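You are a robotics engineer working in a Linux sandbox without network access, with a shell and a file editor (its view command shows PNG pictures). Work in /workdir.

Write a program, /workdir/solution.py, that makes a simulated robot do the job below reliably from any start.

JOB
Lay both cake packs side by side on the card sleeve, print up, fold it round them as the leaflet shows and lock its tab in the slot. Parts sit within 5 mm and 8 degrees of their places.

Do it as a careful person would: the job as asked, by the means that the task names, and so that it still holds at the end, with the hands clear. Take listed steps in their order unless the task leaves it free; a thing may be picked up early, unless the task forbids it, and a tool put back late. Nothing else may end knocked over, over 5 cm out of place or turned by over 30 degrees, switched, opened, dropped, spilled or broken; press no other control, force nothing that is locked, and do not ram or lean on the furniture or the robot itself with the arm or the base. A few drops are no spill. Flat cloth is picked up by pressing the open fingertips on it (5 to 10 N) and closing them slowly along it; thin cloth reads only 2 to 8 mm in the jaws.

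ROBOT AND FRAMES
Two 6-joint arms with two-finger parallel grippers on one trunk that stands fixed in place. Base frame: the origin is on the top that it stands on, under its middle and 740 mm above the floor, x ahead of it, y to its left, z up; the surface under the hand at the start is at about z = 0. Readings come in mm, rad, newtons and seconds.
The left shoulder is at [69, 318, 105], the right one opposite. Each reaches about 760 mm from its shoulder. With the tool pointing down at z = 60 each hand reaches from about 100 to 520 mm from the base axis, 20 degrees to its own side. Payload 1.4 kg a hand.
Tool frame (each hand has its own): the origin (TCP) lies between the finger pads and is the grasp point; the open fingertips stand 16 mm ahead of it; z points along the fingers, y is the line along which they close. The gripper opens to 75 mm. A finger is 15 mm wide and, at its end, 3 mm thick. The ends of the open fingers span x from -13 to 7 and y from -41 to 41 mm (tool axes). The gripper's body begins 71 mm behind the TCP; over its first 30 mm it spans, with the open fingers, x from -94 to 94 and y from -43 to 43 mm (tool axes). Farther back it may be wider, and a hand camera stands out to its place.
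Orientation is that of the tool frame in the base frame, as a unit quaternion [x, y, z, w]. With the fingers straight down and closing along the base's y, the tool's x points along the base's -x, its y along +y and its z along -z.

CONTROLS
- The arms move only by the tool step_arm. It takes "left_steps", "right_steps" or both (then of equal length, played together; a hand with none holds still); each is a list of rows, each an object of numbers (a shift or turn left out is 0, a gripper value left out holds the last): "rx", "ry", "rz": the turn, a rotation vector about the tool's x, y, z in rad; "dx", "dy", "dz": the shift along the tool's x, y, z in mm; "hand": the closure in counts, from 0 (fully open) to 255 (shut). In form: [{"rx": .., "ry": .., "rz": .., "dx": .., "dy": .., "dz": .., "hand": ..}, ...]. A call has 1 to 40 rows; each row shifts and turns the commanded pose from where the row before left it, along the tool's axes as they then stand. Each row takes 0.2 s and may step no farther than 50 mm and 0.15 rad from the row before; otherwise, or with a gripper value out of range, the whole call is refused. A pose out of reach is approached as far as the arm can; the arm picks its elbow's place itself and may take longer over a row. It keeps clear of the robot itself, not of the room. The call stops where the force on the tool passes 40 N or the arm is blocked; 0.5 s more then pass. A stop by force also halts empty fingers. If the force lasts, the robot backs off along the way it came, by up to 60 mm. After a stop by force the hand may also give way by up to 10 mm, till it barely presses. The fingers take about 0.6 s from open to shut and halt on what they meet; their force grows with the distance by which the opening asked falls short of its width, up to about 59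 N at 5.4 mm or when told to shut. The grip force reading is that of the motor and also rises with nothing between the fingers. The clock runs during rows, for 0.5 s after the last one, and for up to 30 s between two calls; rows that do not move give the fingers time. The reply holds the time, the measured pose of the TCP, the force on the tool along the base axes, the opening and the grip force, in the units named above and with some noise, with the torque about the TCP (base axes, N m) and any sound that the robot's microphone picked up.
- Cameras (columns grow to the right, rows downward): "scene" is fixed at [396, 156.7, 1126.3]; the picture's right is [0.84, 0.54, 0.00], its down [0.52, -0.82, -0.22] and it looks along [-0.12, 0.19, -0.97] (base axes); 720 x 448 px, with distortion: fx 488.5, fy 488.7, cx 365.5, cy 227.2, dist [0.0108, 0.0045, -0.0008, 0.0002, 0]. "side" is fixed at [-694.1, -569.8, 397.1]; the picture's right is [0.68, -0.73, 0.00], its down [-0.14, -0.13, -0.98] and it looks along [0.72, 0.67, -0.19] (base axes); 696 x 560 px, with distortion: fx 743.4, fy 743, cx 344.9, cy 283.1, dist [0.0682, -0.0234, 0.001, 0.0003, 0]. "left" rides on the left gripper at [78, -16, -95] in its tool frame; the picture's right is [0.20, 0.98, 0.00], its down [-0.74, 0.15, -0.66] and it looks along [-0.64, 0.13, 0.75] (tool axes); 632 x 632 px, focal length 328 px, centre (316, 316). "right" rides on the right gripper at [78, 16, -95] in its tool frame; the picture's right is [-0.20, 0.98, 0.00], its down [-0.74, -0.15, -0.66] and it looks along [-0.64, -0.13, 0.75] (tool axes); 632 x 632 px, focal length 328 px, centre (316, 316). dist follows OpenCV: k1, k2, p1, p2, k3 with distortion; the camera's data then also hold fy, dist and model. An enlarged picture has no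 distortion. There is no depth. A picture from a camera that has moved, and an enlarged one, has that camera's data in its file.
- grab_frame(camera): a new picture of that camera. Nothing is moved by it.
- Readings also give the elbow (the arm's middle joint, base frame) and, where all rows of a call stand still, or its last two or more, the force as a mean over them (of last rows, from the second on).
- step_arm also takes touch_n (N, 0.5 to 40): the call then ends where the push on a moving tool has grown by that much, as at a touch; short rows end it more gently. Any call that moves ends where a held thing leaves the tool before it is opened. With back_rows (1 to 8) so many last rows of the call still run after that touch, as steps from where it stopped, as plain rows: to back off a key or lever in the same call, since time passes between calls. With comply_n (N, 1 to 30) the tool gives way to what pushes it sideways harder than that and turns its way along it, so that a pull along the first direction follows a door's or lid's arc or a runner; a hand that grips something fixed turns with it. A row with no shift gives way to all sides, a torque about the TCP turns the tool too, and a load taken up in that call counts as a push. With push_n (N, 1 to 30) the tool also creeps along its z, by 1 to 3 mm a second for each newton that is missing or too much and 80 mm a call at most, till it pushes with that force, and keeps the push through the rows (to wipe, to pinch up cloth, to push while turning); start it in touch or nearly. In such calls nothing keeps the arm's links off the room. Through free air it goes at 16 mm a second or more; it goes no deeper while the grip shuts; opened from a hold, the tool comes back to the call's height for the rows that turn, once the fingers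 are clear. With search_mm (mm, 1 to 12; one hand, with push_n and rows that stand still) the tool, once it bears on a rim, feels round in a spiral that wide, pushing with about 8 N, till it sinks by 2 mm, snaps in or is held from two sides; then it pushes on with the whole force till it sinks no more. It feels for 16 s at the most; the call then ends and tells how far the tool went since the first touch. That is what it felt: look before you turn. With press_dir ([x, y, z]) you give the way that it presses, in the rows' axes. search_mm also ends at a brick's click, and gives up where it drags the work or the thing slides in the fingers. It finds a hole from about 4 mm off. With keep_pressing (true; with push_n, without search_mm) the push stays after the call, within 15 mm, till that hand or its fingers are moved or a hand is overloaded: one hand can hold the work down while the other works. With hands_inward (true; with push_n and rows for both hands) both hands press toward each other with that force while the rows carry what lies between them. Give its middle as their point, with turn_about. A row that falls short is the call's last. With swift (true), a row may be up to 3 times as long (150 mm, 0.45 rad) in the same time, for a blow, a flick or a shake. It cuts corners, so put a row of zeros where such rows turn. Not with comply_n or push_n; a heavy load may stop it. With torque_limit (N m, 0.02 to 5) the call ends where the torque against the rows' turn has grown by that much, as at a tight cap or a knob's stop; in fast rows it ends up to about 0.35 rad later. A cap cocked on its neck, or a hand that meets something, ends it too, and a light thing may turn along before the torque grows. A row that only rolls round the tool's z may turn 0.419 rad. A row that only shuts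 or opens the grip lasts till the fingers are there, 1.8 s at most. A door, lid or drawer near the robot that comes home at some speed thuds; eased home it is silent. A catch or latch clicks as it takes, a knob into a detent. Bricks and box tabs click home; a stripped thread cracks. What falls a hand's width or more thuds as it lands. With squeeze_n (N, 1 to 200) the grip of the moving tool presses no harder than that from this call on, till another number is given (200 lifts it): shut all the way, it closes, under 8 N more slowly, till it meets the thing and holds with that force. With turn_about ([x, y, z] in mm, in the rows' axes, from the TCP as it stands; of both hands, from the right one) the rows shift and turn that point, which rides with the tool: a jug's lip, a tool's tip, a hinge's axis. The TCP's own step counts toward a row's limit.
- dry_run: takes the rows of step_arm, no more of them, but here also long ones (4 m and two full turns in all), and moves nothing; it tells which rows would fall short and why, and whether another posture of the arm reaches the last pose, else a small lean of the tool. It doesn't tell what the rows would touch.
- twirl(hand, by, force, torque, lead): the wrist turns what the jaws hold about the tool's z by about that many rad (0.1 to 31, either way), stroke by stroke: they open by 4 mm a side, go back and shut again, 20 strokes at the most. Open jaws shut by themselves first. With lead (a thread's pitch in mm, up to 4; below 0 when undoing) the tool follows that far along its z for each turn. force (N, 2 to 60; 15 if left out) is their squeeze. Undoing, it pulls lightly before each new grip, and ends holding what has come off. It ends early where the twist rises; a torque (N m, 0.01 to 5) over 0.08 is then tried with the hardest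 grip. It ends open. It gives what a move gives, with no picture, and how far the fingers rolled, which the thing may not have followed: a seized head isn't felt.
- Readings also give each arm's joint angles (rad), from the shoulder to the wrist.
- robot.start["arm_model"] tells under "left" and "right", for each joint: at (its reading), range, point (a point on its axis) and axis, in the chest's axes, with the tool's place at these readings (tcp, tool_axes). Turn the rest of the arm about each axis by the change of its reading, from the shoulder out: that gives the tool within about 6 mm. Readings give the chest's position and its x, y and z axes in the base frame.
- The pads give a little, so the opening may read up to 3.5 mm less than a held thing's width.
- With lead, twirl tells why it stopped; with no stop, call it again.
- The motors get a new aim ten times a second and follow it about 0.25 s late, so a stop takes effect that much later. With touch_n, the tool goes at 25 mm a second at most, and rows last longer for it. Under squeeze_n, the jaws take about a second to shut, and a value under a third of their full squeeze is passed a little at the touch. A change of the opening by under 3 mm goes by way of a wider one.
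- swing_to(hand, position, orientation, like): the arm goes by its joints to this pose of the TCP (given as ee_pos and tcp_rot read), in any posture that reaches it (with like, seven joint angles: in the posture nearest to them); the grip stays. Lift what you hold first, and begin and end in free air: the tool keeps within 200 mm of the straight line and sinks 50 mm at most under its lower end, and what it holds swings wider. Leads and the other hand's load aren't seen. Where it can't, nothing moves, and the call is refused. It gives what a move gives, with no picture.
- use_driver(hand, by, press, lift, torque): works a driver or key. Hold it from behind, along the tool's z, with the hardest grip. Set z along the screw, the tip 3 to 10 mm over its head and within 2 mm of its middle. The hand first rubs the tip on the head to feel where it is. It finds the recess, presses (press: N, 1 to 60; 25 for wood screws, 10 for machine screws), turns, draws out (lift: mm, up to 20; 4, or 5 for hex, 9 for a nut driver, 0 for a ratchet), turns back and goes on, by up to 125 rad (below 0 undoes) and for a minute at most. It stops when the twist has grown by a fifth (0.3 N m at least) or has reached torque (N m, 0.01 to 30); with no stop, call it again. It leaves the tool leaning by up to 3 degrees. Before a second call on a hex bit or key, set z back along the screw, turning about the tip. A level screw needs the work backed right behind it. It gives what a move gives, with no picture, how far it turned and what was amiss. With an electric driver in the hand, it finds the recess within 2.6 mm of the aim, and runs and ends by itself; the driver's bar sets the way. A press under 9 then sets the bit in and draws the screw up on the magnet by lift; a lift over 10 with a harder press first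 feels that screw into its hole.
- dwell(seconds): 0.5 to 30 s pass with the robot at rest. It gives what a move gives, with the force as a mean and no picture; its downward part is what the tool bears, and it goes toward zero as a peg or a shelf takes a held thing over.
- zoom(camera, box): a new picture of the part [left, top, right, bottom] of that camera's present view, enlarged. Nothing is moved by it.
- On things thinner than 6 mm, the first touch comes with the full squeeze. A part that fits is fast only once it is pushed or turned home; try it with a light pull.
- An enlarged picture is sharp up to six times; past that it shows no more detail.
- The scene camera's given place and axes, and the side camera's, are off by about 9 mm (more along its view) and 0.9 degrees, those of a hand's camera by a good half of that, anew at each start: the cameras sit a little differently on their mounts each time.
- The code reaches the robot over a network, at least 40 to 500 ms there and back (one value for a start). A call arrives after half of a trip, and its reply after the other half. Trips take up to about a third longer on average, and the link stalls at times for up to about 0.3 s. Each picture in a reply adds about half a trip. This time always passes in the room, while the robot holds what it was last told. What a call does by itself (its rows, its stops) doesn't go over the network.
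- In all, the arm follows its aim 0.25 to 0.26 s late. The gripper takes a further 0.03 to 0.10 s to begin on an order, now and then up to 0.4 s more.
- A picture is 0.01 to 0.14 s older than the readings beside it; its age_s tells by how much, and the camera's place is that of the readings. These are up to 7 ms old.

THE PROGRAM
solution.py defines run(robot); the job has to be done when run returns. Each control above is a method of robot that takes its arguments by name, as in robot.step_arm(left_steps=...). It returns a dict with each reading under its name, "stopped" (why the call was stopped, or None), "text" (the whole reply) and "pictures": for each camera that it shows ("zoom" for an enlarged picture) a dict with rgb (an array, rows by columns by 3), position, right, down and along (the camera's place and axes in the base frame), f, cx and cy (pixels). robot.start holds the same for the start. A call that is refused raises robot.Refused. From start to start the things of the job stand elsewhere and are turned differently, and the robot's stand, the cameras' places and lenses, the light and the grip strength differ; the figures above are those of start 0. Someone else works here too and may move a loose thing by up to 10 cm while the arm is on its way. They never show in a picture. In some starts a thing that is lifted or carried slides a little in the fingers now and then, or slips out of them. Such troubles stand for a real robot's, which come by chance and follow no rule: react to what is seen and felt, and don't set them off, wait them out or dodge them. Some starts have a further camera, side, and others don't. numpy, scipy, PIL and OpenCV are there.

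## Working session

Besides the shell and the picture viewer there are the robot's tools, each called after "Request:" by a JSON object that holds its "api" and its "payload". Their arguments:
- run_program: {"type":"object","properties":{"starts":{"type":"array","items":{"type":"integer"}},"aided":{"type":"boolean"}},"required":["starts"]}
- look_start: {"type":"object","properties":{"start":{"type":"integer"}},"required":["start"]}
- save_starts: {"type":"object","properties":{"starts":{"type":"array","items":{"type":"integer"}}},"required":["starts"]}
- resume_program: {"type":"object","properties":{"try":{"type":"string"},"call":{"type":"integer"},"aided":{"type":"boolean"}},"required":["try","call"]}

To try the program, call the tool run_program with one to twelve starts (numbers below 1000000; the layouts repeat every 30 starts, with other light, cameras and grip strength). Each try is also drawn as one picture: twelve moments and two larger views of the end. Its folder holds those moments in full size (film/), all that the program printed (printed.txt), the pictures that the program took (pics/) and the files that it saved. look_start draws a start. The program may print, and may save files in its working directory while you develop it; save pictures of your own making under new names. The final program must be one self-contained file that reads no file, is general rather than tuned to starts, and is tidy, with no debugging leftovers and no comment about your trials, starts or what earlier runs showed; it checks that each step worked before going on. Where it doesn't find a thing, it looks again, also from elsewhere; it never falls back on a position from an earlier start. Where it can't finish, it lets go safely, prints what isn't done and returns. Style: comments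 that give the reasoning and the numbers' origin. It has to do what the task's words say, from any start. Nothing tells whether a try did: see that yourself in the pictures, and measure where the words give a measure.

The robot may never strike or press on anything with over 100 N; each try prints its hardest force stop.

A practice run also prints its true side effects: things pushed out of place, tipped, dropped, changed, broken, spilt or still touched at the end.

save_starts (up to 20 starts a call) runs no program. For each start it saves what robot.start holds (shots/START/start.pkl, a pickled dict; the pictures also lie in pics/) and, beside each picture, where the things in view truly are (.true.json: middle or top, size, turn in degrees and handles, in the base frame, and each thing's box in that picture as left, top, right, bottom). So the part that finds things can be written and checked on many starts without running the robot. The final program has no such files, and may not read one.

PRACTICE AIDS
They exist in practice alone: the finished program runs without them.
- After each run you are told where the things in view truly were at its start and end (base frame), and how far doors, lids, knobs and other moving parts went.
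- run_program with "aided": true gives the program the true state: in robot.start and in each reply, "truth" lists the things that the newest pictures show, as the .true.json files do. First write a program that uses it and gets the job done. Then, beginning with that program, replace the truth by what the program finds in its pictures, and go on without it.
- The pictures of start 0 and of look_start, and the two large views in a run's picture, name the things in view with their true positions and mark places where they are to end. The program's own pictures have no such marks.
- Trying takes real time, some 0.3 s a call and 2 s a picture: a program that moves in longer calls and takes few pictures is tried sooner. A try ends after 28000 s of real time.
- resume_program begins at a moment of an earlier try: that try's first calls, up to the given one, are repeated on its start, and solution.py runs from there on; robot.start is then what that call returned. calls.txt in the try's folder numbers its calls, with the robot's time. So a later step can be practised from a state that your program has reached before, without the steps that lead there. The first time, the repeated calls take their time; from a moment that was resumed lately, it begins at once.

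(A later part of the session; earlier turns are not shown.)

```bash
cd /workdir; cat src/d_plans.py
```

```text
# ---------------------------------------------------------------------------- hand poses

def hand_at(x, z, lean=90.0, tilt=0.0, camera=1, y=0.0, finger=0.0):
    """The tool's pose in a thing's frame, with the fingers closing in its x-z plane.

    The point between the fingertips, or the one `finger` mm beside it, is at (x, y, z).
    lean is the angle from the x axis up to the fingers; tilt then tips the hand toward the
    side (+y or -y) that its camera is on. Both are in degrees.
    """
    return (shift(x, y, z) @ turn(Y, rad(90.0 - lean)) @ shift(-finger)
            @ turn(Z, camera * np.pi / 2) @ turn(X, np.pi) @ turn(Y, -rad(tilt)) @ shift(z=-TIP))


def on_panel(folds, panel, along, off=0.0):
    """x, z and slope of a point on a panel, `along` from its hinge and `off` its outer face."""
    T = panel_frames(rad(np.array(folds, float)))[panel] @ shift(along - PANELS[panel] / 2, 0, -off)
    return T[X, 3], T[Z, 3], float(sum(folds[:panel]))


# Tilted by 45 degrees, the wide side of the gripper points up: the hand can then pinch the tab
# wall just above the table and swing it over the packs.
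PINCH_TILT, PINCH_LEAN, PINCH_DEPTH = 45.0, 42.0, 24.0
# A hinge springs back to about half of its sharpest crease. So the tab wall's hinge is first
# bent far past square; then the side wall is stood up and the top begun.
CREASING = [(5, 5, 70), (6, 6, 100), (6, 6, 141), (10, 10, 100), (30, 25, 75), (50, 35, 60),
            (60, 40, 55), (70, 45, 45), (78, 50, 35), (85, 55, 25), (65, 45, 50), (42, 30, 62)]
CURLED_FOLDS = rad([40.0, 26.0, 66.0])
LOCK_TILT = 30.0
# Side wall and top as the fingertip pushes them over, and the hand's lean.
PUSHING_OVER = [(40, 26, 50), (54, 40, 60), (66, 53, 70), (74, 67, 75), (80, 80, 80), (84, 88, 85)]
GRIP_HEIGHT, HOVER = 25.0, 56.0     # of the fingertips, to hold a pack and to pass over one


def fold_poses(camera):
    """The poses that bound the hand's way through the fold."""
    poses = [hand_at(x, z, PINCH_LEAN, PINCH_TILT, camera, finger=12) for x, z in ((275, 3), (234, 3))]
    poses += [hand_at(*on_panel(folds, 3, PINCH_DEPTH), PINCH_TILT, camera) for folds in CREASING]
    poses += [hand_at(*on_panel((side, top, 0), 2, 68)[:2], lean, LOCK_TILT, camera)
              for side, top, lean in PUSHING_OVER[::2]]
    poses += [hand_at(90, 190, 120, PINCH_TILT, camera), hand_at(175, 140, 55, PINCH_TILT, camera),
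              hand_at(-25, 35, 120, LOCK_TILT, camera), hand_at(-60, 110, 110, LOCK_TILT, camera),
              hand_at(7, 30, 90, 10, camera), hand_at(7, 75, 90, 10, camera)]
    return np.array(poses)


def grips():
    """Ways to hold a pack, as tool poses in its frame, and how awkward each one is."""
    camera, tilt, lean = grid([-1, 1], [-15, 0, 12, 25, 38], [90, 78, 102, 68, 112]).T
    # A leaning hand has one fingertip higher, which must still get below the pack's top.
    height = GRIP_HEIGHT - 0.25 * np.abs(lean - 90)
    awkward = np.abs(tilt - 8) / 60 + np.abs(lean - 90) / 8
    return turn(Z, np.pi / 2) @ hand_at(0, height, lean, tilt, camera), awkward


# Ways to press both open fingertips on the flat sleeve, along its middle line.
PRESSES = np.array([hand_at(x, CARD, 90, tilt, camera)
                    for tilt in (5, 25) for x in (95, 45, 155, -10) for camera in (1, -1)])


# -------------------------------------------------------------------------------- planning

# Balls (x, y, z, radius) that cover the links, in their frames, as the pictures show them.
ARM_BALLS = [[[0, 0, z, 38] for z in (150, 210)] + [[0, 0, 264, 58]],
             [[x, 0, 58, 40] for x in (60, 120, 180)] + [[245, 0, 60, 46]],
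             [[74, 0, z, 40] for z in (5, 60)]]
FINGER_BALLS = [[0, 1.5, 14, 2], [-17, 3.5, -1, 3.5], [3, 3.5, -1, 3.5], [-44, 6, -30, 6],
                [0, 8, -25, 8], [-84, 8, -48, 8], [-4, 14, -54, 14], [-44, 14, -58, 14],
                [-80, 14, -62, 14]]
PACK_BALLS = grid([-52, -18, 18, 52], [-17, 17], [8, 32], [10])


class Room:
    """What the arm has to keep clear of."""

    def __init__(self, side, leaflet, table):
        self.side, self.leaflet, self.table = side, leaflet, table
        self.base = arm_base(side)
        # The robot works from the nearest edge; a wall may stand behind any other one.
        self.walled = np.argsort(table.inside(self.base))[1:]

    def balls(self, q, width, load=None):
        """Middles and radii of balls round the arm, and round a pack held at `load`."""
        hand = [[-44, 0, -135, 34], [-44, 0, -100, 34], [78, -16 * self.side, -105, 20],
                [35, -8 * self.side, -112, 12], *grid([-80, -5], [-31, 31], [-68], [12])]
        hand += [[x, s * (width / 2 + y), z, r] for s in (-1, 1) for x, y, z, r in FINGER_BALLS]
        if load is not None:
            hand += list(np.c_[placed(load, PACK_BALLS[:, :3]), PACK_BALLS[:, 3]])
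        parts = [np.array(part, float) for part in ARM_BALLS + [hand]]
        middles = [placed(T, part[:, :3]) for T, part in zip(links(q, self.side), parts)]
        return np.concatenate(middles, -2), np.concatenate(parts)[:, 3]

    def clearance(self, q, width, boxes=None, load=None):
        """The room left (mm) beyond the safety margins; table and boxes count if given."""
        P, radius = self.balls(np.nan_to_num(q), width, load)
        hand = np.arange(len(radius)) >= sum(map(len, ARM_BALLS))
        # The robot's own guard holds the hand about 70 mm off its base's axis, up to z = 160.
        column = np.hypot(np.maximum(P[..., Z] - 160, 0), norm(P[..., :2] - self.base, axis=-1))
        gaps = [leaflet_distance(P, self.leaflet) - 18,
                self.table.inside(P)[..., self.walled].min(-1),
                norm(P[..., :2], axis=-1) - np.where(P[..., Z] < 70, 60, 45),
                np.where(hand, column - 72, np.inf)]
        if boxes is not None:
            gaps.append(P[..., Z] - 10)
            gaps += [box_distance(placed(inv(T), P), half) - 8 for T, half in boxes]
        gap = (np.min(gaps, 0) - radius).min(-1)
        return np.minimum(gap, 250 * (slack(q) - 0.06))

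    def room_for(self, tool, width, boxes=None, load=None):
        return self.clearance(joints_for(tool, self.side), width, boxes, load)

    def lying_room(self, spots, outline, supported):
        """The room left round a flat thing's outline, and inside the table's edges."""
        P = on_table(placed(flat(spots), on_table(outline))[..., :2])
        inside = self.table.inside(P)
        return np.min([leaflet_distance(P, self.leaflet).min(-1) - 18,
                       inside[..., self.walled].min((-1, -2)),
                       inside[..., supported, :].min((-1, -2)) - 12], 0)

    def robot_room(self, spots, outline):
        """The room left between a flat thing and the arm's base plate and the mast's foot."""
        P = placed(flat(spots), on_table(outline))[..., :2]
        return np.minimum(box_distance(P - self.base, [36, 100]), norm(P, axis=-1) - 45).min(-1)

    def folding_room(self, sleeves):
        """The room that the whole fold has with the sleeve at these spots, and the camera's side."""
        T = flat(sleeves)
        camera = np.sign(placed(inv(T), [[*self.base, 0]])[:, 0, Y])
        # The packs and the card beside them need the table; the flat tail may overhang.
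        loaded = grid([-65, 65], [-60, 60])
        outline = np.r_[loaded, grid([150, 255], [-40, 40])]
        room = np.minimum(self.lying_room(sleeves, outline, slice(0, 6)),
                          self.robot_room(sleeves, outline))
        for left, right in zip(fold_poses(1), fold_poses(-1)):
            live = room > -10
            tool = T[live] @ np.where(camera[live, None, None] > 0, left, right)
            room[live] = np.minimum(room[live], self.room_for(tool, 40))
        return room, camera


SLEEVE_OUTLINE = grid(np.linspace(*SLEEVE_ENDS, 12), [-CARD_WIDTH / 2, CARD_WIDTH / 2])
SLEEVE_MIDDLE = np.mean(SLEEVE_ENDS)
PACK_OUTLINE = grid(np.linspace(-60, 60, 5), [-25, 25])


def sleeve_to_pack(sleeves, packs):
    """The gap between the flat sleeve and a pack; the two arrays of spots broadcast."""
    P = placed(shift(-SLEEVE_MIDDLE) @ inv(flat(sleeves)) @ flat(packs), on_table(PACK_OUTLINE))
    return box_distance(P[..., :2], [np.ptp(SLEEVE_ENDS) / 2, CARD_WIDTH / 2]).min(-1)


class Slides:
    """The ways that the flat sleeve can be slid over the table, on a lattice of its spots."""
    STEP, TURNS = 24, 24

    def __init__(self, room):
        self.room = room
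        steps = np.arange(-22, 23)
        cells = grid(steps, steps, range(self.TURNS))
        middles = np.c_[room.base + cells[:, :2] * self.STEP, cells[:, 2] * 2 * np.pi / self.TURNS]
        spots = spot_of(flat(middles) @ shift(-SLEEVE_MIDDLE))
        free = self.lying_room(spots)
        keep = np.flatnonzero(free > -25)
        pressed = np.zeros(len(keep), bool)
        for press in PRESSES:
            pressed[~pressed] = room.room_for(flat(spots[keep[~pressed]]) @ press, OPEN) > 4
        keep = keep[pressed]
        self.spots, cells = spots[keep], cells[keep].astype(int)
        # Tight places are dear rather than forbidden, as the sleeve may start in one.
        self.toll = (1 + np.maximum(15 - free[keep], 0) ** 2 / 50
                     + 2 * (room.robot_room(self.spots, SLEEVE_OUTLINE) < 0))
        self.folding = room.folding_room(self.spots)[0]
        number = {tuple(cell): i for i, cell in enumerate(cells.tolist())}
        pairs = [(i, number.get((x + a, y + b, (t + c) % self.TURNS)))
                 for a, b, c in grid(*[(-1, 0, 1)] * 3).astype(int).tolist()[:13]
                 for (x, y, t), i in number.items()]
        self.first, self.second = np.array([pair for pair in pairs if pair[1] is not None]).T
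        self.length = self.apart(self.spots[self.first], self.spots[self.second])

    def lying_room(self, spots):
        # The card lies steady as long as its middle third is on the table.
        outline = np.r_[[[20, 0], [170, 0]], SLEEVE_OUTLINE]
        return self.room.lying_room(spots, outline, slice(0, 2))

    @staticmethod
    def apart(a, b):
        ends = [[x, 0, 0] for x in SLEEVE_ENDS]
        return np.sqrt(((placed(flat(a), ends) - placed(flat(b), ends)) ** 2).sum(-1).mean(-1))

    def best(self, sleeve, packs):
        """The cost and the spots of the best slide past these packs to a good folding spot."""
        gap = np.min([sleeve_to_pack(self.spots, pack) for pack in packs]
                     + [np.full(len(self.spots), 99)], 0)
        toll = self.toll + np.maximum(20 - gap, 0) ** 2 / 25
        open_ = np.minimum(gap[self.first], gap[self.second]) > 0
        weights = self.length * (toll[self.first] + toll[self.second]) / 2
        ways = coo_matrix((weights[open_], (self.first[open_], self.second[open_])), (len(gap),) * 2)
        start = np.argmin(self.apart(self.spots, sleeve) + 2 * toll + 99 * (gap <= 0))
        cost, before = dijkstra(ways, directed=False, indices=start, return_predecessors=True)
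        cost += 25 * np.maximum(35 - self.folding, 0) + 20 * np.maximum(25 - gap, 0)
        cost[self.folding < 0] = np.inf
        path = [cost.argmin()]
        while before[path[-1]] >= 0:
            path.append(before[path[-1]])
        return cost.min(), np.r_[[sleeve], self.spots[path[::-1]]]

    def parking(self, pack, other, path):
        """A handy spot for a pack, off the sleeve's path and clear of the other pack."""
        room = self.room
        radius, angle, skew = grid(np.arange(190, 480, 16), rad(np.arange(-180, 180, 4)),
                                   rad([-45, 0, 45, 90])).T
        spots = np.c_[room.base + radius[:, None] * np.c_[np.cos(angle), np.sin(angle)], angle + skew]
        free = np.minimum(room.lying_room(spots, PACK_OUTLINE * 1.15, slice(None)),
                          room.robot_room(spots, PACK_OUTLINE) - 10)
        spots, free = spots[free > 0], free[free > 0]
        beside = placed(inv(flat(other)) @ flat(spots), on_table(PACK_OUTLINE))[..., :2]
        tools, awkward = grips()
        reach = np.max([np.minimum(room.room_for(flat(spots) @ tool, OPEN),
                                   room.room_for(shift(z=HOVER - GRIP_HEIGHT) @ flat(spots) @ tool, OPEN))
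                        for tool in tools[awkward < 0.3]], 0)
        free = np.min([free + 15, reach, box_distance(beside, PACK[:2] / 2).min(-1) - 25,
                       sleeve_to_pack(path[:, None], spots).min(0) - 22], 0)
        merit = np.minimum(free, 25) - norm(spots[:, :2] - pack[:2], axis=-1) / 40
        merit[free < 0] = -np.inf
        return spots[merit.argmax()] if np.isfinite(merit.max()) else None

    def plan(self, sleeve, packs):
        """The sleeve's path, and the packs (number, spot) that have to make way first."""
        plans = []
        for away in ([], [0], [1], [0, 1], [1, 0]):
            cost, path = self.best(sleeve, [packs[i] for i in (0, 1) if i not in away])
            # Setting a pack aside is about as much trouble as 400 mm of sliding.
            plans.append((cost + 400 * len(away), away, path))
        for cost, away, path in sorted(plans, key=lambda plan: plan[0]):
            spots = list(packs)
            for i in away:
                if np.isfinite(cost) and spots[1 - i] is not None:
                    spots[i] = self.parking(packs[i], spots[1 - i], path)
            if np.isfinite(cost) and all(spot is not None for spot in spots):
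                return path, [(i, spots[i]) for i in away]
        raise Setback('there is no way to bring the sleeve to a place with room for folding')
```

```bash
cd /workdir; cat dev/survey.py; echo ------; cat dev/ekf.py; echo ------; cat dev/plan.py; echo -----; cat dev/last.sh
```

```text
import sys,json,glob,pickle,time
for f in 'a_geometry','b_things': exec(open(f'src/{f}.py').read())
np.set_printoptions(precision=2,suppress=True,linewidth=170)
ims=[];save={}
S=list(map(int,sys.argv[1:])) or sorted(int(d.split('/')[1]) for d in glob.glob('shots/*'))
for s in S:
    st=pickle.load(open(f'shots/{s}/start.pkl','rb'));p=Picture(st['pictures']['scene']);C=p.given
    T=json.load(open(glob.glob(f'shots/{s}/pics/*scene*.true.json')[0]))['things']
    t0=time.time()
    p.sort_colours(C,on_table(grid(np.arange(-200,300,12),np.arange(-300,300,12))))
    leaf,q=find_leaflet(p,C);t1=time.time();t2=time.time()
    ign=cv2.dilate(leaflet_blot(p,C,leaf).astype('B'),np.ones((5,5),'B'))>0
    sl,sq=find_oblong(p,C,GREEN,[313,80,2],ign)
    cand=[spot_of(flat(sl)@turn(Z,a)@shift(-96)) for a in(0,np.pi)];sh=[slot_showing(p,C,c) for c in cand];sl=cand[np.argmax(sh)]
    packs=[]
    for k in range(2):
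        pk,pq=find_oblong(p,C,YELLOW,PACK,ign);packs.append((pk,pq));ign=ign|p.blot(C,placed(flat(pk)@shift(z=20),CORNERS*(PACK/2+4)))
    tb=Table([p],C,leaf,[a[0][:2] for a in packs])
    o=f'{s:2d} t {t1-t0:.1f} {t2-t1:.1f} {time.time()-t2:.1f} leaf {q:.2f}'
    err=lambda a,t,per=2*np.pi:np.r_[a[:2]-t[:2],np.degrees(wrapped(a[2]-t[2],per))].round().astype(int)
    for t in T:
        tt=np.r_[t['centre'][:2],rad(t.get('yaw',0))]
        if 'leaflet' in t['name']: o+=f" L{err(leaf,spot_of(flat(tt)@shift(0,-96)))}"
        if t['name']=='card sleeve': o+=f" S{err(sl,tt)} {sq:.2f} {np.round(sh,2)}"
        if t['name']=='cake pack':
            pk,pq=min(packs,key=lambda a:norm(a[0][:2]-tt[:2]));o+=f" P{err(pk,tt,np.pi)} {pq:.2f}"
    side=1 if np.mean([a[0][1] for a in packs if a[1]>0.1]+[sl[1]])>0 else -1
    print(o,np.degrees(np.arctan2(*tb.normals[0,::-1])).round(),tb.inside(arm_base(side)).round())
    save[s]=dict(leaf=leaf,normals=tb.normals,offsets=tb.offsets,side=side,T=T)
    im=p.rgb[...,::-1].astype('B').copy()
    def poly(P,c):
        P=np.concatenate([np.linspace(P[i-1],P[i],30) for i in range(len(P))]);uv=p.pixels(C,P)
        for a,b in zip(uv,uv[1:]):
            if min(a[0],b[0])>-900: cv2.line(im,tuple(a.astype(int)),tuple(b.astype(int)),c,2)
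    poly(placed(flat(leaf)@LEAFLET_FACE,LEAFLET_CORNERS),(255,0,255))
    n,o=tb.normals,tb.offsets;poly(on_table(np.array([n[i]*o[i]+n[i-1]*o[i-1] for i in range(4)])),(0,0,255))
    cv2.putText(im,str(s),(5,35),0,1.2,(0,255,255),3);ims.append(cv2.resize(im,(360,224),interpolation=cv2.INTER_AREA))
while len(ims)%5: ims.append(0*ims[0])
cv2.imwrite('view/a.jpg',np.vstack([np.hstack(ims[i:i+5]) for i in range(0,len(ims),5)]))
if len(S)>40: pickle.dump(save,open('dev/survey.pkl','wb'))
------
import pickle,glob,sys,time
for f in 'a_geometry','b_things','c_belief': exec(open(f'src/{f}.py').read())
np.set_printoptions(precision=1,suppress=True,linewidth=190)
L=[l for l in pickle.load(open('runs/006_start29/log.pkl','rb')) if l['tag']=='cal']
st=pickle.load(open('shots/29/start.pkl','rb'));D=pickle.load(open('dev/survey.pkl','rb'))[29];leaf=D['leaf']
MOUNT=pose(np.array([77.83,-16.11,-94.83,-0.5989,-0.4879,1.3042]))
sp=lambda t:np.r_[t['centre'][:2],rad(t['yaw'])];T=D['T']
true=np.array([sp(t) for t in T if t['name']=='card sleeve']+[sp(t) for t in T if t['name']=='cake pack'])
def overlay(B,p):
    im=p.rgb[...,::-1].astype('B').copy();im[p.blind,2]=120;im=cv2.resize(im,None,fx=1.5,fy=1.5)
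    o=Outline(p,B.camera(p),B.boxes(p.joints),(0,1,2),p.blind);uv=B.predict(p,o,B.x);out,h=o.measure(p,uv,3)
    for a,b,c in zip(uv,out,h): cv2.circle(im,tuple(np.int32(a*1.5+.75)),2,(255,0,0) if c and not abs(b)<1.6 else (0,255,0) if abs(b)<1.6 else (0,0,255),-1)
    return im
def trial(order,show=False):
    B=Belief(1,joints_for(flat([330,380,0.3])@hand_at(0,30,90,0,1) if 0 else shift(330,380,40)@turn(Z,.3+np.pi)@turn(X,np.pi),1))
    p=Picture(st['pictures']['scene']);p.mount=None;p.joints=B.middle;p.sort_colours(p.given,on_table(grid(np.arange(-200,300,12),np.arange(-300,300,12))));p.blind=leaflet_blot(p,p.given,leaf)
    for i in range(3): B.put(i,flat(true[i]+[8,-6,.02]),[25,25,0,0,0,.1])
    print(B.see(p));ims=[overlay(B,p)[:,:948]]
    pics=[]
    for k in order:
        t0=time.time();p=Picture(L[k]['pic']);p.mount=MOUNT;p.joints=joints_for(p.given@inv(MOUNT),1);C=B.camera(p)
        p.sort_colours(C,on_table(grid(np.arange(50,500,12),np.arange(150,600,12))));p.blind=leaflet_blot(p,C,leaf)|gripper_blot(p,MOUNT@pose(B.x[B.AT['mount']]),75)
        before=B.tool(p.joints);B.see_fingertips(p);f=B.fit(p,(0,1,2));r=B.see(p);S=B.things()
        # gauge: align on sleeve
        G=flat(true[0])@inv(S[0]);e=spot_of(G@S)-true;e[:,2]=np.degrees(wrapped(e[:,2],np.pi))
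        v=vector_of(inv(before)@B.tool(p.joints))
        print(k,f'{time.time()-t0:.1f}s',r,f[2],f[3],'jump',v[:3],np.degrees(v[3:]),'err',e[1:].ravel(),'dq',np.degrees(B.x[:6]),'m',B.x[B.AT['mount']][:3])
        pics.append(p)
        if show: ims.append(overlay(B,p))
    print({k:(B.x[a] if k in('shift','mount','scene') else np.degrees(B.x[a])) for k,a in B.AT.items() if k not in('things','jitter','swell')},B.spots())
    R=[]
    B.x[B.AT['folds']]=FLAT_FOLDS
    for p in pics:
        o=Outline(p,B.camera(p),B.boxes(p.joints),(0,1,2),p.blind);uv=B.predict(p,o,B.x);out,h=o.measure(p,uv,4)
        d=norm(o.points(B.boxes(p.joints))-B.camera(p)[:3,3],axis=-1)
        R.append(np.c_[o.box,o.local,out,d])
    R=np.concatenate(R);R=R[np.isfinite(R[:,4])]
    def st_(n,m): print(n,m.sum(),'px %.2f sd %.2f'%(np.median(R[m,4]),R[m,4].std()),'near %.2f far %.2f'%(np.median(R[m&(R[:,5]<260),4]),np.median(R[m&(R[:,5]>330),4])))
    g=R[:,0]<4
    st_('green long top',g&(abs(R[:,2])==40)&(R[:,3]>0));st_('green long low',g&(abs(R[:,2])==40)&(R[:,3]<0));st_('slot end',(R[:,0]==0)&(R[:,1]==-60.5));st_('tail mid',(R[:,0]==3)&(R[:,1]>20)&(abs(R[:,2])<17));st_('tail out',(R[:,0]==3)&(R[:,1]>20)&(abs(R[:,2])>20))
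    st_('y top long',~g&(R[:,3]==20)&(abs(R[:,2])==25));st_('y top end',~g&(R[:,3]==20)&(abs(R[:,1])==60));st_('y low long',~g&(R[:,3]==-20)&(abs(R[:,2])==25));st_('y low end',~g&(R[:,3]==-20)&(abs(R[:,1])==60));st_('y vert',~g&(abs(R[:,3])<20))
    if show:
        ims=[cv2.copyMakeBorder(i,0,948-len(i),0,0,0) for i in ims[:6]]
        cv2.imwrite('view/a.jpg',cv2.resize(np.vstack([np.hstack(ims[:3]),np.hstack(ims[3:6])]),None,fx=.67,fy=.67,interpolation=cv2.INTER_AREA))
trial(range(30),True)
------
import sys,json,glob,pickle,time
for f in 'a_geometry','b_things','d_plans': exec(open(f'src/{f}.py').read())
np.set_printoptions(precision=2,suppress=True,linewidth=170)
D=pickle.load(open('dev/survey.pkl','rb'));ims=[]
def layout(s):
    d=D[{6:36,17:17}.get(s,s)];tb=Table.__new__(Table);tb.normals,tb.offsets=d['normals'],d['offsets']
    if s==17: tb.normals,tb.offsets=D[7]['normals'],D[7]['offsets']
    sp=lambda t:np.r_[t['centre'][:2],rad(t['yaw'])];T=d['T'];leaf=d['leaf']
    for t in T:
        if 'leaflet' in t['name']: leaf=spot_of(flat(sp(t))@shift(0,-96))
    return Room(d['side'],leaf,tb),[sp(t) for t in T if t['name']=='card sleeve'][0],[sp(t) for t in T if t['name']=='cake pack']
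if __name__=='__main__':
  for s in map(int,sys.argv[1:]):
    room,sl,packs=layout(s);t0=time.time();S=Slides(room);t1=time.time()
    if len(packs)<2: packs.append(packs[0]+[60,60,0])
    try: path,away=S.plan(sl,packs)
    except Setback: path,away=S.best(sl,[])[1],[];print('FAIL')
    f,cam=room.folding_room(path[-1:]);d=path[-1,:2]-room.base;az=np.arctan2(d[1],d[0])
    print(s,f't {t1-t0:.1f} {time.time()-t1:.1f} n {len(S.spots)} ok {(S.folding>0).sum()} best {S.folding.max():.0f} room {f[0]:.0f} cam {cam[0]} r {norm(d):.0f} az {np.degrees(az):.0f} rel {np.degrees(wrapped(path[-1,2]-az)):.0f} len {S.apart(path[1:],path[:-1]).sum():.0f} away {len(away)}')
    im=np.full((340,340,3),255,'B');c=room.base+[-450,600 if room.side>0 else 450]-[100 if room.side<0 else 0,0]
    def poly(P,col,w=1): cv2.polylines(im,[np.int32((np.array(P)[:,:2]-c)*[1,-1]/3.4)],True,col,w)
    n,o=room.table.normals,room.table.offsets;poly([n[i]*o[i]+n[i-1]*o[i-1] for i in range(4)],(0,0,0))
    rect=lambda sp,x0,x1,y0,y1:placed(flat(sp),[[x0,y0,0],[x1,y0,0],[x1,y1,0],[x0,y1,0]])
    poly(rect(room.leaflet,-210,210,0,193),(255,0,255),2);poly(rect([*room.base,0],-36,36,-100,100),(90,90,90),2);poly(rect([0,0,0],-35,35,-35,35),(90,90,90),2)
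    for p in path: poly(rect(p,-60,252,-40,40),(190,230,190))
    for p,col in((path[0],(0,130,0)),(path[-1],(255,0,0))): poly(rect(p,-60,252,-40,40),col,2);poly(rect(p,-48,-44,-18,18),col,2)
    for p in packs: poly(rect(p,-60,60,-25,25),(0,190,230),2)
    for i,p in away: poly(rect(p,-60,60,-25,25),(0,0,255),2);poly([p,packs[i]],(0,0,255))
    cv2.putText(im,str(s),(5,25),0,.8,(0,0,0),2);ims.append(im)
  while len(ims)%5: ims.append(0*ims[0])
  cv2.imwrite('view/a.png',np.vstack([np.hstack(ims[i:i+5]) for i in range(0,len(ims),5)]))
-----
#!/bin/bash
d=$(ls -d /workdir/runs/* | tail -1); echo $d; cut -c1-${1:-260} $d/printed.txt; tail -1 $d/calls.txt
```

```bash
cd /workdir; cat dev/lib0.py; echo ------; cat dev/lib1.py; echo ------; cat dev/lib2.py
```

```text
import time, pickle
import numpy as np, cv2
from scipy.spatial.transform import Rotation as Rot
np.set_printoptions(precision=2,suppress=True,linewidth=170)
def rv(v): return Rot.from_rotvec(v).as_matrix()
def logR(R): return Rot.from_matrix(R).as_rotvec()
def down(yaw):
    "tool down, tool -x pointing along yaw"
    c,s=np.cos(yaw),np.sin(yaw)
    return np.array([[-c,-s,0],[-s,c,0],[0,0,-1.]])
class Arm:
    def __init__(s,robot,side):
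        s.robot,s.side=robot,side; s.take(robot.start); s.cp,s.cR=s.p.copy(),s.R.copy()
    def take(s,r):
        k=s.side+'_'
        s.r=r; s.p=np.array(r[k+'ee_pos']); s.R=Rot.from_quat(r[k+'tcp_rot']).as_matrix(); s.q=np.array(r[k+'joint angles'])
        s.F=np.array(r[k+'contact_force']); s.w=r[k+'grip_width']
        return r
    def rows(s,p0,R0,p1,R1,step=25,rstep=0.12,n=None):
        w=logR(R0.T@R1)
        n=n or max(1,int(np.ceil(max(np.linalg.norm(p1-p0)/step,np.linalg.norm(w)/rstep))))
        out=[]
        for i in range(n):
            d=(R0@rv(w*i/n)).T@(p1-p0)/n
            out.append(dict(zip(('dx','dy','dz','rx','ry','rz'),map(float,list(d)+list(w/n)))))
        return out
    def send(s,rows,**kw):
        r=s.take(s.robot.step_arm(**{s.side+'_steps':rows},**kw))
        if r['stopped']: print('STOP',r['stopped'])
        return r
    def go(s,p,R=None,step=25,rstep=0.12,hand=None,**kw):
        p=np.array(p,float); R=s.cR if R is None else R
        rows=s.rows(s.cp,s.cR,p,R,step,rstep)
        if hand is not None: rows[0]['hand']=hand
        for i in range(0,len(rows),40): r=s.send(rows[i:i+40],**kw)
        s.cp,s.cR=p,R
        return r
    def show(s,tag=''):
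        print(tag,'t',s.r['time_s'],'p',s.p,'err',s.p-s.cp,'rerr',np.degrees(logR(s.R@s.cR.T)),'F',s.F,'w',s.w,'q',s.q)
def Rx(a): return rv([a,0,0])
def Ry(a): return rv([0,a,0])
def Rz(a): return rv([0,0,a])
LO=np.array([-2.583,-1.536,0.035,-1.536,0.035,-2.059]);HI=np.array([3.019,2.059,3.054,1.536,3.107,2.059])
R0T=np.array([[0,0,1.],[0,1,0],[-1,0,0]])
def fk(q,sg):
    "q: six joints; sg=+1 left"
    R=Rz(-sg*q[0]); p=np.array([60,300.*sg,105])+R@[20,0,0]; P=[p]
    R=R@Ry(q[1]); p=p+R@[0,0,264]; P.append(p)
    R=R@Ry(q[2]-np.pi/2); p=p+R@[245,0,60]; P.append(p)
    R=R@Ry(q[3]); p=p+R@[74,0,0]; P.append(p)
    R=R@Rz(sg*(q[4]-np.pi/2))@Rx(-sg*q[5])@R0T
    return p+R@[44,0,166.3],R,P
def ik(p,R,sg):
    W=np.asarray(p,float)-R@[44,0,166.3]-[60,300*sg,105]
    t1=np.arctan2(W[1],W[0]); Rl=Rz(-t1)@R; z=Rl[:,2]
    t5=np.arcsin(np.clip(z[1],-1,1)); ph=np.arctan2(-z[2],z[0])
    if ph<-1.5: ph+=2*np.pi
    M=(Ry(ph)@Rz(t5)).T@Rl@R0T.T; t6=np.arctan2(M[2,1],M[1,1])
    r=np.hypot(W[0],W[1])-20-74*np.cos(ph); h=W[2]+74*np.sin(ph)
    L1,L2=264,np.hypot(245,60); d=np.hypot(r,h)
    if d>L1+L2-0.5 or d<30: return None
    q2=np.arctan2(r,h)-np.arccos((L1*L1+d*d-L2*L2)/(2*L1*d))
    q3=np.pi-np.arccos((L1*L1+L2*L2-d*d)/(2*L1*L2))+np.arctan2(60,245)
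    return np.array([-sg*t1,q2,q3,ph-q2-q3+np.pi/2,np.pi/2+sg*t5,-sg*t6])
def margin(p,R,sg):
    q=ik(p,R,sg)
    return -9 if q is None else min((q-LO).min(),(HI-q).min())
def project(c,P):
    P=np.atleast_2d(P)-c['position']; z=P@c['along']; x=P@c['right']/z; y=P@c['down']/z
    if 'dist' in c and c['dist'] is not None:
        k1,k2,p1,p2,k3=c['dist']; r2=x*x+y*y; g=1+r2*(k1+r2*(k2+r2*k3))
        x,y=x*g+2*p1*x*y+p2*(r2+2*x*x),y*g+p1*(r2+2*y*y)+2*p2*x*y
    return np.stack([c['f']*x+c['cx'],c.get('fy',c['f'])*y+c['cy']],1)
CAMS={}
def zoom_on(robot,cam,P,pad=10):
    c=CAMS.get(cam) or CAMS.setdefault(cam,robot.grab_frame(camera=cam)["pictures"][cam])
    uv=project(c,P); H,W=c['rgb'].shape[:2]
    lo=np.maximum(uv.min(0)-pad,0);hi=np.minimum(uv.max(0)+pad,[W,H])
    return robot.zoom(camera=cam,box=[int(lo[0]),int(lo[1]),int(hi[0]),int(hi[1])])
def swing(a,p,R):
    r=a.robot.swing_to(hand=a.side,position=list(map(float,p)),orientation=Rot.from_matrix(R).as_quat().tolist()); a.take(r); a.cp,a.cR=np.array(p,float),R
    if r['stopped']: print('STOP swing',r['stopped'])
    return r
def box_around(p,h): return np.array([[i,j,k] for i in(-h,h) for j in(-h,h) for k in(-h,h)])+p
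------
CAL=dict(dq=np.radians([-1.37,-0.24,-0.56,6.18,-4.67,-1.44]),shift=np.array([23.45,4.3,-7.08]),g=np.radians([0,0.05,-0.4,1.43,0.81,0]),G0=np.array([0,5.9,5.06,0.14,0.06,0]))
def axes(q):
    p,R,P=fk(q,1); y=Rz(-q[0])@[0,1,0]; ph=q[1]+q[2]+q[3]-np.pi/2
    return p,R,[np.array([60,300,0.])]+P+[P[3]],[np.array([0,0,-1.]),y,y,y,Rz(-q[0])@Ry(ph)@[0,0,1],-R[:,2]]
def grav(q):
    p,R,P,A=axes(q)
    ms=[(1.47,(P[1]+P[2])/2,1),(0.98,(P[2]+P[3])/2,2),(0.47,(P[3]+P[4])/2,3),(0.4,P[4],4),(0.65,P[4]+R[:,2]*60,5)]
    return np.array([sum(m*9.81e-3*(np.cross(c-P[j],[0,0,-1])@A[j]) for m,c,k in ms if k>=j) for j in range(6)])
def to_true(p,R):
    q=ik(p,R,1);p,R,_=fk(q+CAL['dq']+CAL['g']*(grav(q)-CAL['G0']),1);return p+CAL['shift'],R
def to_q(p,R):
    qt=ik(np.array(p)-CAL['shift'],R,1);q=qt-CAL['dq']
    return q-CAL['g']*(grav(q)-CAL['G0'])
def to_read(p,R): return fk(to_q(p,R),1)[:2]
class TArm(Arm):
    def true(s): return to_true(s.p,s.R)
    def play(s,poses,hand=None,**kw):
        rows=[];cp,cR=s.cp,s.cR;cmds=[]
        for p,R in poses:
            q=to_q(p,R)
            if min((q-LO).min(),(HI-q).min())<0.01: print('LIMIT',q,p)
            p,R=fk(q,1)[:2];rows+=s.rows(cp,cR,p,R,48,0.145);cp,cR=p,R
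        if hand is not None: rows[0]['hand']=hand
        for i in range(0,len(rows),40):
            r=s.send(rows[i:i+40],**kw)
            if r['stopped']: s.cp,s.cR=s.p.copy(),s.R.copy();return r
        s.cp,s.cR=cp,cR
        if 'push_n' in kw: s.cp,s.cR=s.p.copy(),s.R.copy()
        return r
    def line(s,p,R=None,step=20,rstep=0.12,**kw):
        p0,R0=to_true(s.cp,s.cR);p=np.array(p,float);R=R0 if R is None else R;w=logR(R0.T@R)
        n=max(1,int(np.ceil(max(np.linalg.norm(p-p0)/step,np.linalg.norm(w)/rstep))))
        return s.play([(p0+(p-p0)*k/n,R0@rv(w*k/n)) for k in range(1,n+1)],**kw)
    def joint(s,p,R,**kw):
        q0=ik(s.cp,s.cR,1);q1=to_q(p,R);n=int(np.abs(q1-q0).max()/0.1)+1
        return s.play([to_true(*fk(q0+(q1-q0)*k/n,1)[:2]) for k in range(1,n+1)],**kw)
    def tell(s,tag=''):
        p,R=s.true();T=s.r.get('truth') or []
        sl=[t for t in T if t['name']=='card sleeve'];out=''
        if sl:
            sl=sl[0];Rs=Rz(np.radians(sl['yaw']));s.S=(np.r_[sl['centre'][:2],0.],Rs);loc=lambda P:Rs.T@(P-s.S[0])
            out=f"sleeve {sl['centre']} {sl['yaw']} t{sl['tilt']} tip {loc(p+R@[0,0,16]).round(1)} F {(Rs.T@s.F).round(1)} "
            out+=' '.join(f"{t['name'][12:15]}={t['now']}" for t in sorted(T,key=lambda t:t['name'],reverse=True) if 'now' in t)
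            out+=' '+' '.join(f"P{loc(np.array(t['centre'])).round().astype(int).tolist()}{(t['yaw']-sl['yaw'])%180:.0f}/{t['tilt']}" for t in T if t['name']=='cake pack')
        print(tag,'t',s.r['time_s'],'w',s.w,'lag',(s.p-s.cp).round(1),out,[l for l in s.r['text'].split('\n') if not l.startswith(('left','right','chest','time'))])
def thing(r,name): return [t for t in r['truth'] if t['name']==name]
def best_R(p,yaw):
    c=[(-margin(*to_read(p,down(y)),1),y) for y in(yaw,yaw+np.pi)];return down(min(c)[1])
def lean_pose(a,x,z,lean,y=0,yaw=90,fy=0):
    "tip at (x,y,z) in the sleeve frame S0; lean>0: body toward +x; fy: offset of the tip along sleeve x from the middle"
    S,Rs=a.S0;R=Rs@Ry(np.radians(lean))@down(np.radians(yaw));ex=Rs@Ry(np.radians(lean))@[1,0,0]
    return S+Rs@[x,y,z]-R@[0,0,16]-ex*fy,R
def chain(t1,t2,t3,d=28):
    "point d along the tab wall from its hinge, and the wall's angle"
    p=np.array([60.5,1.]);A=0
    for L,t in ((43.6,t1),(106.9,t2),(d,t3)):
        A+=t;p=p+L*np.array([np.cos(np.radians(A)),np.sin(np.radians(A))])
    return p[0],p[1],90-A
def ppose(a,x,z,al,psi=45,fy=0,y=0,cam=1):
    rad=np.radians;t=np.array([np.cos(rad(al)),0,np.sin(rad(al))]);n=np.array([t[2],0,-t[0]])
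    zt=-t;xt=np.array([0,cam,0.]);R=np.stack([xt,np.cross(zt,xt),zt],1)@Ry(-rad(psi))
    S,Rs=a.S0
    return S+Rs@(np.array([x,y,z])-R[:,2]*16-n*fy),Rs@R
def ch(t1,t2,t3,d=26):
    x,z,l=chain(t1,t2,t3,d);return x,z,90-l
def look(robot,a,cam='side'):
    S,Rs=a.S;return zoom_on(robot,cam,np.array([S+Rs@[x,y,z] for x in(-120,200) for y in(-70,70) for z in (0,200)]))
def glide(a,w0,w1,step=6,astep=6,**kw):
    "w: x,z,alpha,width,psi,side(+1 outer tip, -1 inner tip),y"
    w0,w1=np.array(w0,float),np.array(w1,float);d=np.abs(w1-w0)
    n=int(np.ceil(max(np.hypot(d[0],d[1])/step,d[2]/astep,d[4]/astep,d[3]/10,1)))
    rows=[];cp,cR=a.cp,a.cR;last=w0[3]
    for k in range(1,n+1):
        x,z,al,w,psi,sd,y=w0+(w1-w0)*k/n
        q=to_q(*ppose(a,x,z,al,psi,fy=sd*max(w,0)/2,y=y))
        if min((q-LO).min(),(HI-q).min())<0.01: print('LIMIT',q)
        p,R=fk(q,1)[:2];r=a.rows(cp,cR,p,R,48,0.145);cp,cR=p,R
        if abs(w-last)>3.2 or (k==n and w!=last): r[0]['hand']=int(np.clip(255-w*3.4,0,255));last=w
        rows+=r
    r=a.send(rows,**kw);a.cp,a.cR=cp,cR
    return w1
def tips(a):
    p,R=a.true();S,Rs=a.S;o=sorted([Rs.T@(p+R@[0,s*a.w/2,16]-S) for s in(-1,1)],key=lambda v:v[0]+0.3*v[2])
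    return f"B{o[0].round(1)} A{o[1].round(1)}"
def tell2(a,tag=''):
    import io,contextlib
    f=io.StringIO()
    with contextlib.redirect_stdout(f): a.tell(tag)
    s=f.getvalue();i=s.index('tip');j=s.index(' F ')
    print(s[:i].replace('sleeve ','')+tips(a)+s[j:],end='')
------
def top(t1,t2,s,off=1):
    a1,a2=np.radians([t1,t1+t2])
    return 60.5+43.6*np.cos(a1)+s*np.cos(a2)+off*np.sin(a2),1+43.6*np.sin(a1)+s*np.sin(a2)-off*np.cos(a2)
def AB(A,B,psi=30,y=0):
    d=np.array(A,float)-B
    return (A[0],A[1],90+np.degrees(np.arctan2(d[1],d[0])),np.hypot(*d),psi,1,y)
def tipsAB(a):
    p,R=a.true();S,Rs=a.S;o=sorted([Rs.T@(p+R@[0,s*a.w/2,16]-S) for s in(-1,1)],key=lambda v:v[0]+0.3*v[2])
    return o[1],o[0]
```

```bash
cd /workdir; for f in e17 e18 e19 e20 e21 e22; do echo "--- $f"; cat dev/$f.py; done; cat shots/0/pics/*scene*.true.json | head -60
```

```text
--- e17
def run(robot):
    a=TArm(robot,'left');a.send([{}]);a.tell();a.S0=a.S;tell2(a)
    A,B=tipsAB(a);w=AB(A[::2],B[::2],y=A[1])
    for ph in (55,62,69,76,83,90,96):
        r=np.radians(ph);B=(-45-26*np.cos(r)-np.sin(r),48-26*np.sin(r)+np.cos(r)+2.5)
        w=glide(a,w,AB((-8,51),B),astep=3);tell2(a,ph)
    robot.grab_frame(camera='left')
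    for dz in (3,6,9,12,15):
        w=glide(a,w,AB((-8,51-dz),(B[0],B[1]-dz*0.5)),astep=3);tell2(a,dz)
    robot.grab_frame(camera='left')
    w=glide(a,w,(-8,52,w[2]-10,65,30,1,0));tell2(a,'rel')
    w=glide(a,w,(-28,120,110,65,30,1,0));tell2(a,'off')
    look(robot,a)
--- e18
def run(robot):
    a=TArm(robot,'left');a.send([{}]);a.tell();a.S0=a.S
    w=(*ch(1,1,40,24),0,45,1,0)
    for t in [(5,5,70),(6,6,100),(6,6,115),(6,6,130),(6,6,143),0,(10,10,100),(30,25,75),(50,35,60),(60,40,55),(70,45,45),(78,50,35),(85,55,25)]:
        if t==0: look(robot,a);robot.grab_frame(camera='left');continue
        w=glide(a,w,(*ch(*t,24),0,45,1,0));tell2(a,t)
    look(robot,a)
    for t in [(65,45,50),(42,30,62)]:
        w=glide(a,w,(*ch(*t,24),0,45,1,0));tell2(a,t)
    w=glide(a,w,(*w[:3],30,45,0,0));tell2(a,'open')
    w=glide(a,w,(*ch(42,30,62,70),30,45,0,0));tell2(a,'off')
    look(robot,a)
--- e19
def run(robot):
    a=TArm(robot,'left');a.send([{}]);a.tell();a.S0=a.S
    w=(*ch(42,30,62,70),30,45,0,0)
    for v in [(160,190,80,0,45,1,0),(175,140,55,0,45,1,0),(140,90,50,0,40,1,0)]:
        w=glide(a,w,v,step=20);tell2(a,'go')
    for t1,t2,al in [(40,26,50),(54,40,60),(66,53,70),(74,67,75),(80,80,80),(84,88,85),(85,93,90)]:
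        w=glide(a,w,(*top(t1,t2,68,3),al,0,30,1,0));tell2(a,(t1,t2))
    robot.grab_frame(camera='left')
    A=w[:2];print(A)
    w=glide(a,w,(*A,92,58,30,1,0));tell2(a,'open')
    for B in [(-60,40),(-57,31),(-52,28),(-48,28),(-44,28),(-41,28)]:
        w=glide(a,w,AB(A,B),astep=3);tell2(a,B)
    robot.grab_frame(camera='left')
    for dz in (3,6,9,12,15):
        w=glide(a,w,AB((A[0],A[1]-dz),(B[0],B[1]-dz)),astep=3);tell2(a,dz)
    robot.grab_frame(camera='left')
    w=glide(a,w,(A[0],52,w[2]-10,65,30,1,0));tell2(a,'rel')
    w=glide(a,w,(-28,120,110,65,30,1,0));tell2(a,'off')
    look(robot,a)
--- e20
def packs(a):
    S,Rs=a.S;return sorted([(Rs.T@(np.array(t['centre'])-S))[0] for t in thing(a.r,'cake pack')])
def run(robot):
    a=TArm(robot,'left');a.send([{}]);a.tell();a.S0=a.S
    w=(*ch(42,30,62,70),30,45,0,0)
    for v in [(0,150,120,50,35,1,0),AB((-30,70),(-60,28)),AB((-26,45.5),(-55,5)),AB((-26,38),(-55,-2.5))]:
        w=glide(a,w,v,step=15);tell2(a,'go')
    for k in range(1,5):
        w=glide(a,w,AB((-26+3*k,38),(-55,-2.5)),step=15);tell2(a,'push')
        if packs(a)[0]>-18.5: break
    w=glide(a,w,(w[0]-10,100,*w[2:]),step=15);tell2(a,'up')
    w=glide(a,w,(40,190,100,0,45,1,0),step=15);tell2(a,'up')
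--- e21
def packs(a):
    S,Rs=a.S;return sorted([(Rs.T@(np.array(t['centre'])-S))[0] for t in thing(a.r,'cake pack')])
def run(robot):
    a=TArm(robot,'left');a.send([{}]);a.tell();a.S0=a.S
    w=(40,190,100,0,45,1,0)
    for v in [(-56,60,115,0,25,-1,0),(-56,8,115,0,25,-1,0),(-56,-4,115,0,25,-1,0)]:
        w=glide(a,w,v,step=15);tell2(a,'go')
    for k in range(1,6):
        w=glide(a,w,(-56,-4,115,4+2*k,25,-1,0),step=15);tell2(a,'push')
        if packs(a)[0]>-18.5: break
    w=glide(a,w,(-56,8,115,0,25,-1,0),step=15);tell2(a,'up')
    w=glide(a,w,(-65,100,*w[2:]),step=15);tell2(a,'up')
    w=glide(a,w,(40,190,100,0,45,1,0),step=15);tell2(a,'up')
    for v in [(160,190,80,0,45,1,0),(175,140,55,0,45,1,0),(140,90,50,0,40,1,0)]:
        w=glide(a,w,v,step=20);tell2(a,'go')
    a.S0=a.S
    for t1,t2,al in [(40,26,50),(54,40,60),(66,53,70),(74,67,75),(80,80,80),(84,88,85)]:
        w=glide(a,w,(*top(t1,t2,68,3),al,0,30,1,0));tell2(a,(t1,t2))
    A=(-3,55)
    w=glide(a,w,(*A,88,58,30,1,0));tell2(a,'open')
    for B in [(-60,44),(-55,38),(-50,35),(-46,33),(-43,32)]:
        w=glide(a,w,AB(A,B),astep=3);tell2(a,B)
    robot.grab_frame(camera='left')
    for dz in (3,6,9,12,15,18,21):
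        w=glide(a,w,AB((A[0],A[1]-dz),(B[0],B[1]-dz)),astep=3);tell2(a,dz)
    robot.grab_frame(camera='left')
    w=glide(a,w,(A[0],52,w[2]-10,65,30,1,0));tell2(a,'rel')
    w=glide(a,w,(-28,120,110,65,30,1,0));tell2(a,'off')
    look(robot,a)
--- e22
def run(robot):
    a=TArm(robot,'left');a.send([{}]);a.tell();a.S0=a.S;tell2(a)
    A,B=tipsAB(a);w=AB(A[::2],B[::2],y=A[1]);A=(A[0],A[2]-9);B=(B[0],B[2]-9)
    w=glide(a,w,AB(A,B));tell2(a,'press')
    for dx in (2,4,6,8,10):
        w=glide(a,w,AB((A[0]-dx*.5,A[1]),(B[0]+dx*.7,B[1])),astep=3);tell2(a,dx)
    robot.grab_frame(camera='left')
    w=glide(a,w,(w[0],w[1]-5,*w[2:]));tell2(a,'more')
    robot.grab_frame(camera='left')
    w=glide(a,w,(A[0],52,w[2]-10,65,30,1,0));tell2(a,'rel')
    w=glide(a,w,(-28,120,110,65,30,1,0));tell2(a,'off')
    look(robot,a)
{"time_s": 0.0, "things": [{"name": "card sleeve", "centre": [189.0, 221.0, 1.0], "size": [121.0, 80.0, 2.0], "yaw": 62.0, "tilt": 0, "foot_top_z": [0.0, 2.0], "box": [268, 236, 331, 292]}, {"name": "cake pack", "centre": [286.0, 492.0, 20.0], "size": [120.0, 50.0, 40.0], "yaw": 146.0, "tilt": 0, "foot_top_z": [0.0, 40.0], "box": [378, 159, 419, 217]}, {"name": "cake pack", "centre": [434.0, 553.0, 20.0], "size": [120.0, 50.0, 40.0], "yaw": -165.0, "tilt": 0, "foot_top_z": [0.0, 40.0], "box": [437, 179, 496, 218]}, {"name": "card sleeve tab wall", "centre": [297.0, 425.0, 8.0], "handles": [[303.0, 436.0, 13.0]], "moves": "turns", "axis": [0.88, -0.47, 0.0], "pivot": [288.0, 407.0, 1.0], "now": 20.0, "shut_open": [90.0, 0.0], "box": [371, 196, 402, 235]}, {"name": "card sleeve top panel", "centre": [263.0, 360.0, 1.0], "moves": "turns", "axis": [0.88, -0.47, 0.0], "pivot": [238.0, 313.0, 1.0], "now": -0.0, "shut_open": [90.0, 0.0], "box": [331, 205, 387, 256]}, {"name":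 "twin pack leaflet", "centre": [430.0, 24.0, 133.0], "size": [420.0, 193.0, 265.0], "yaw": -122.0, "tilt": 0, "foot_top_z": [0.0, 265.0], "box": [229, 316, 463, 455]}, {"name": "card sleeve side wall", "centre": [228.0, 294.0, 1.0], "moves": "turns", "axis": [0.88, -0.47, 0.0], "pivot": [217.0, 274.0, 1.0], "now": -0.0, "shut_open": [90.0, 0.0], "box": [314, 227, 348, 266]}]}
```

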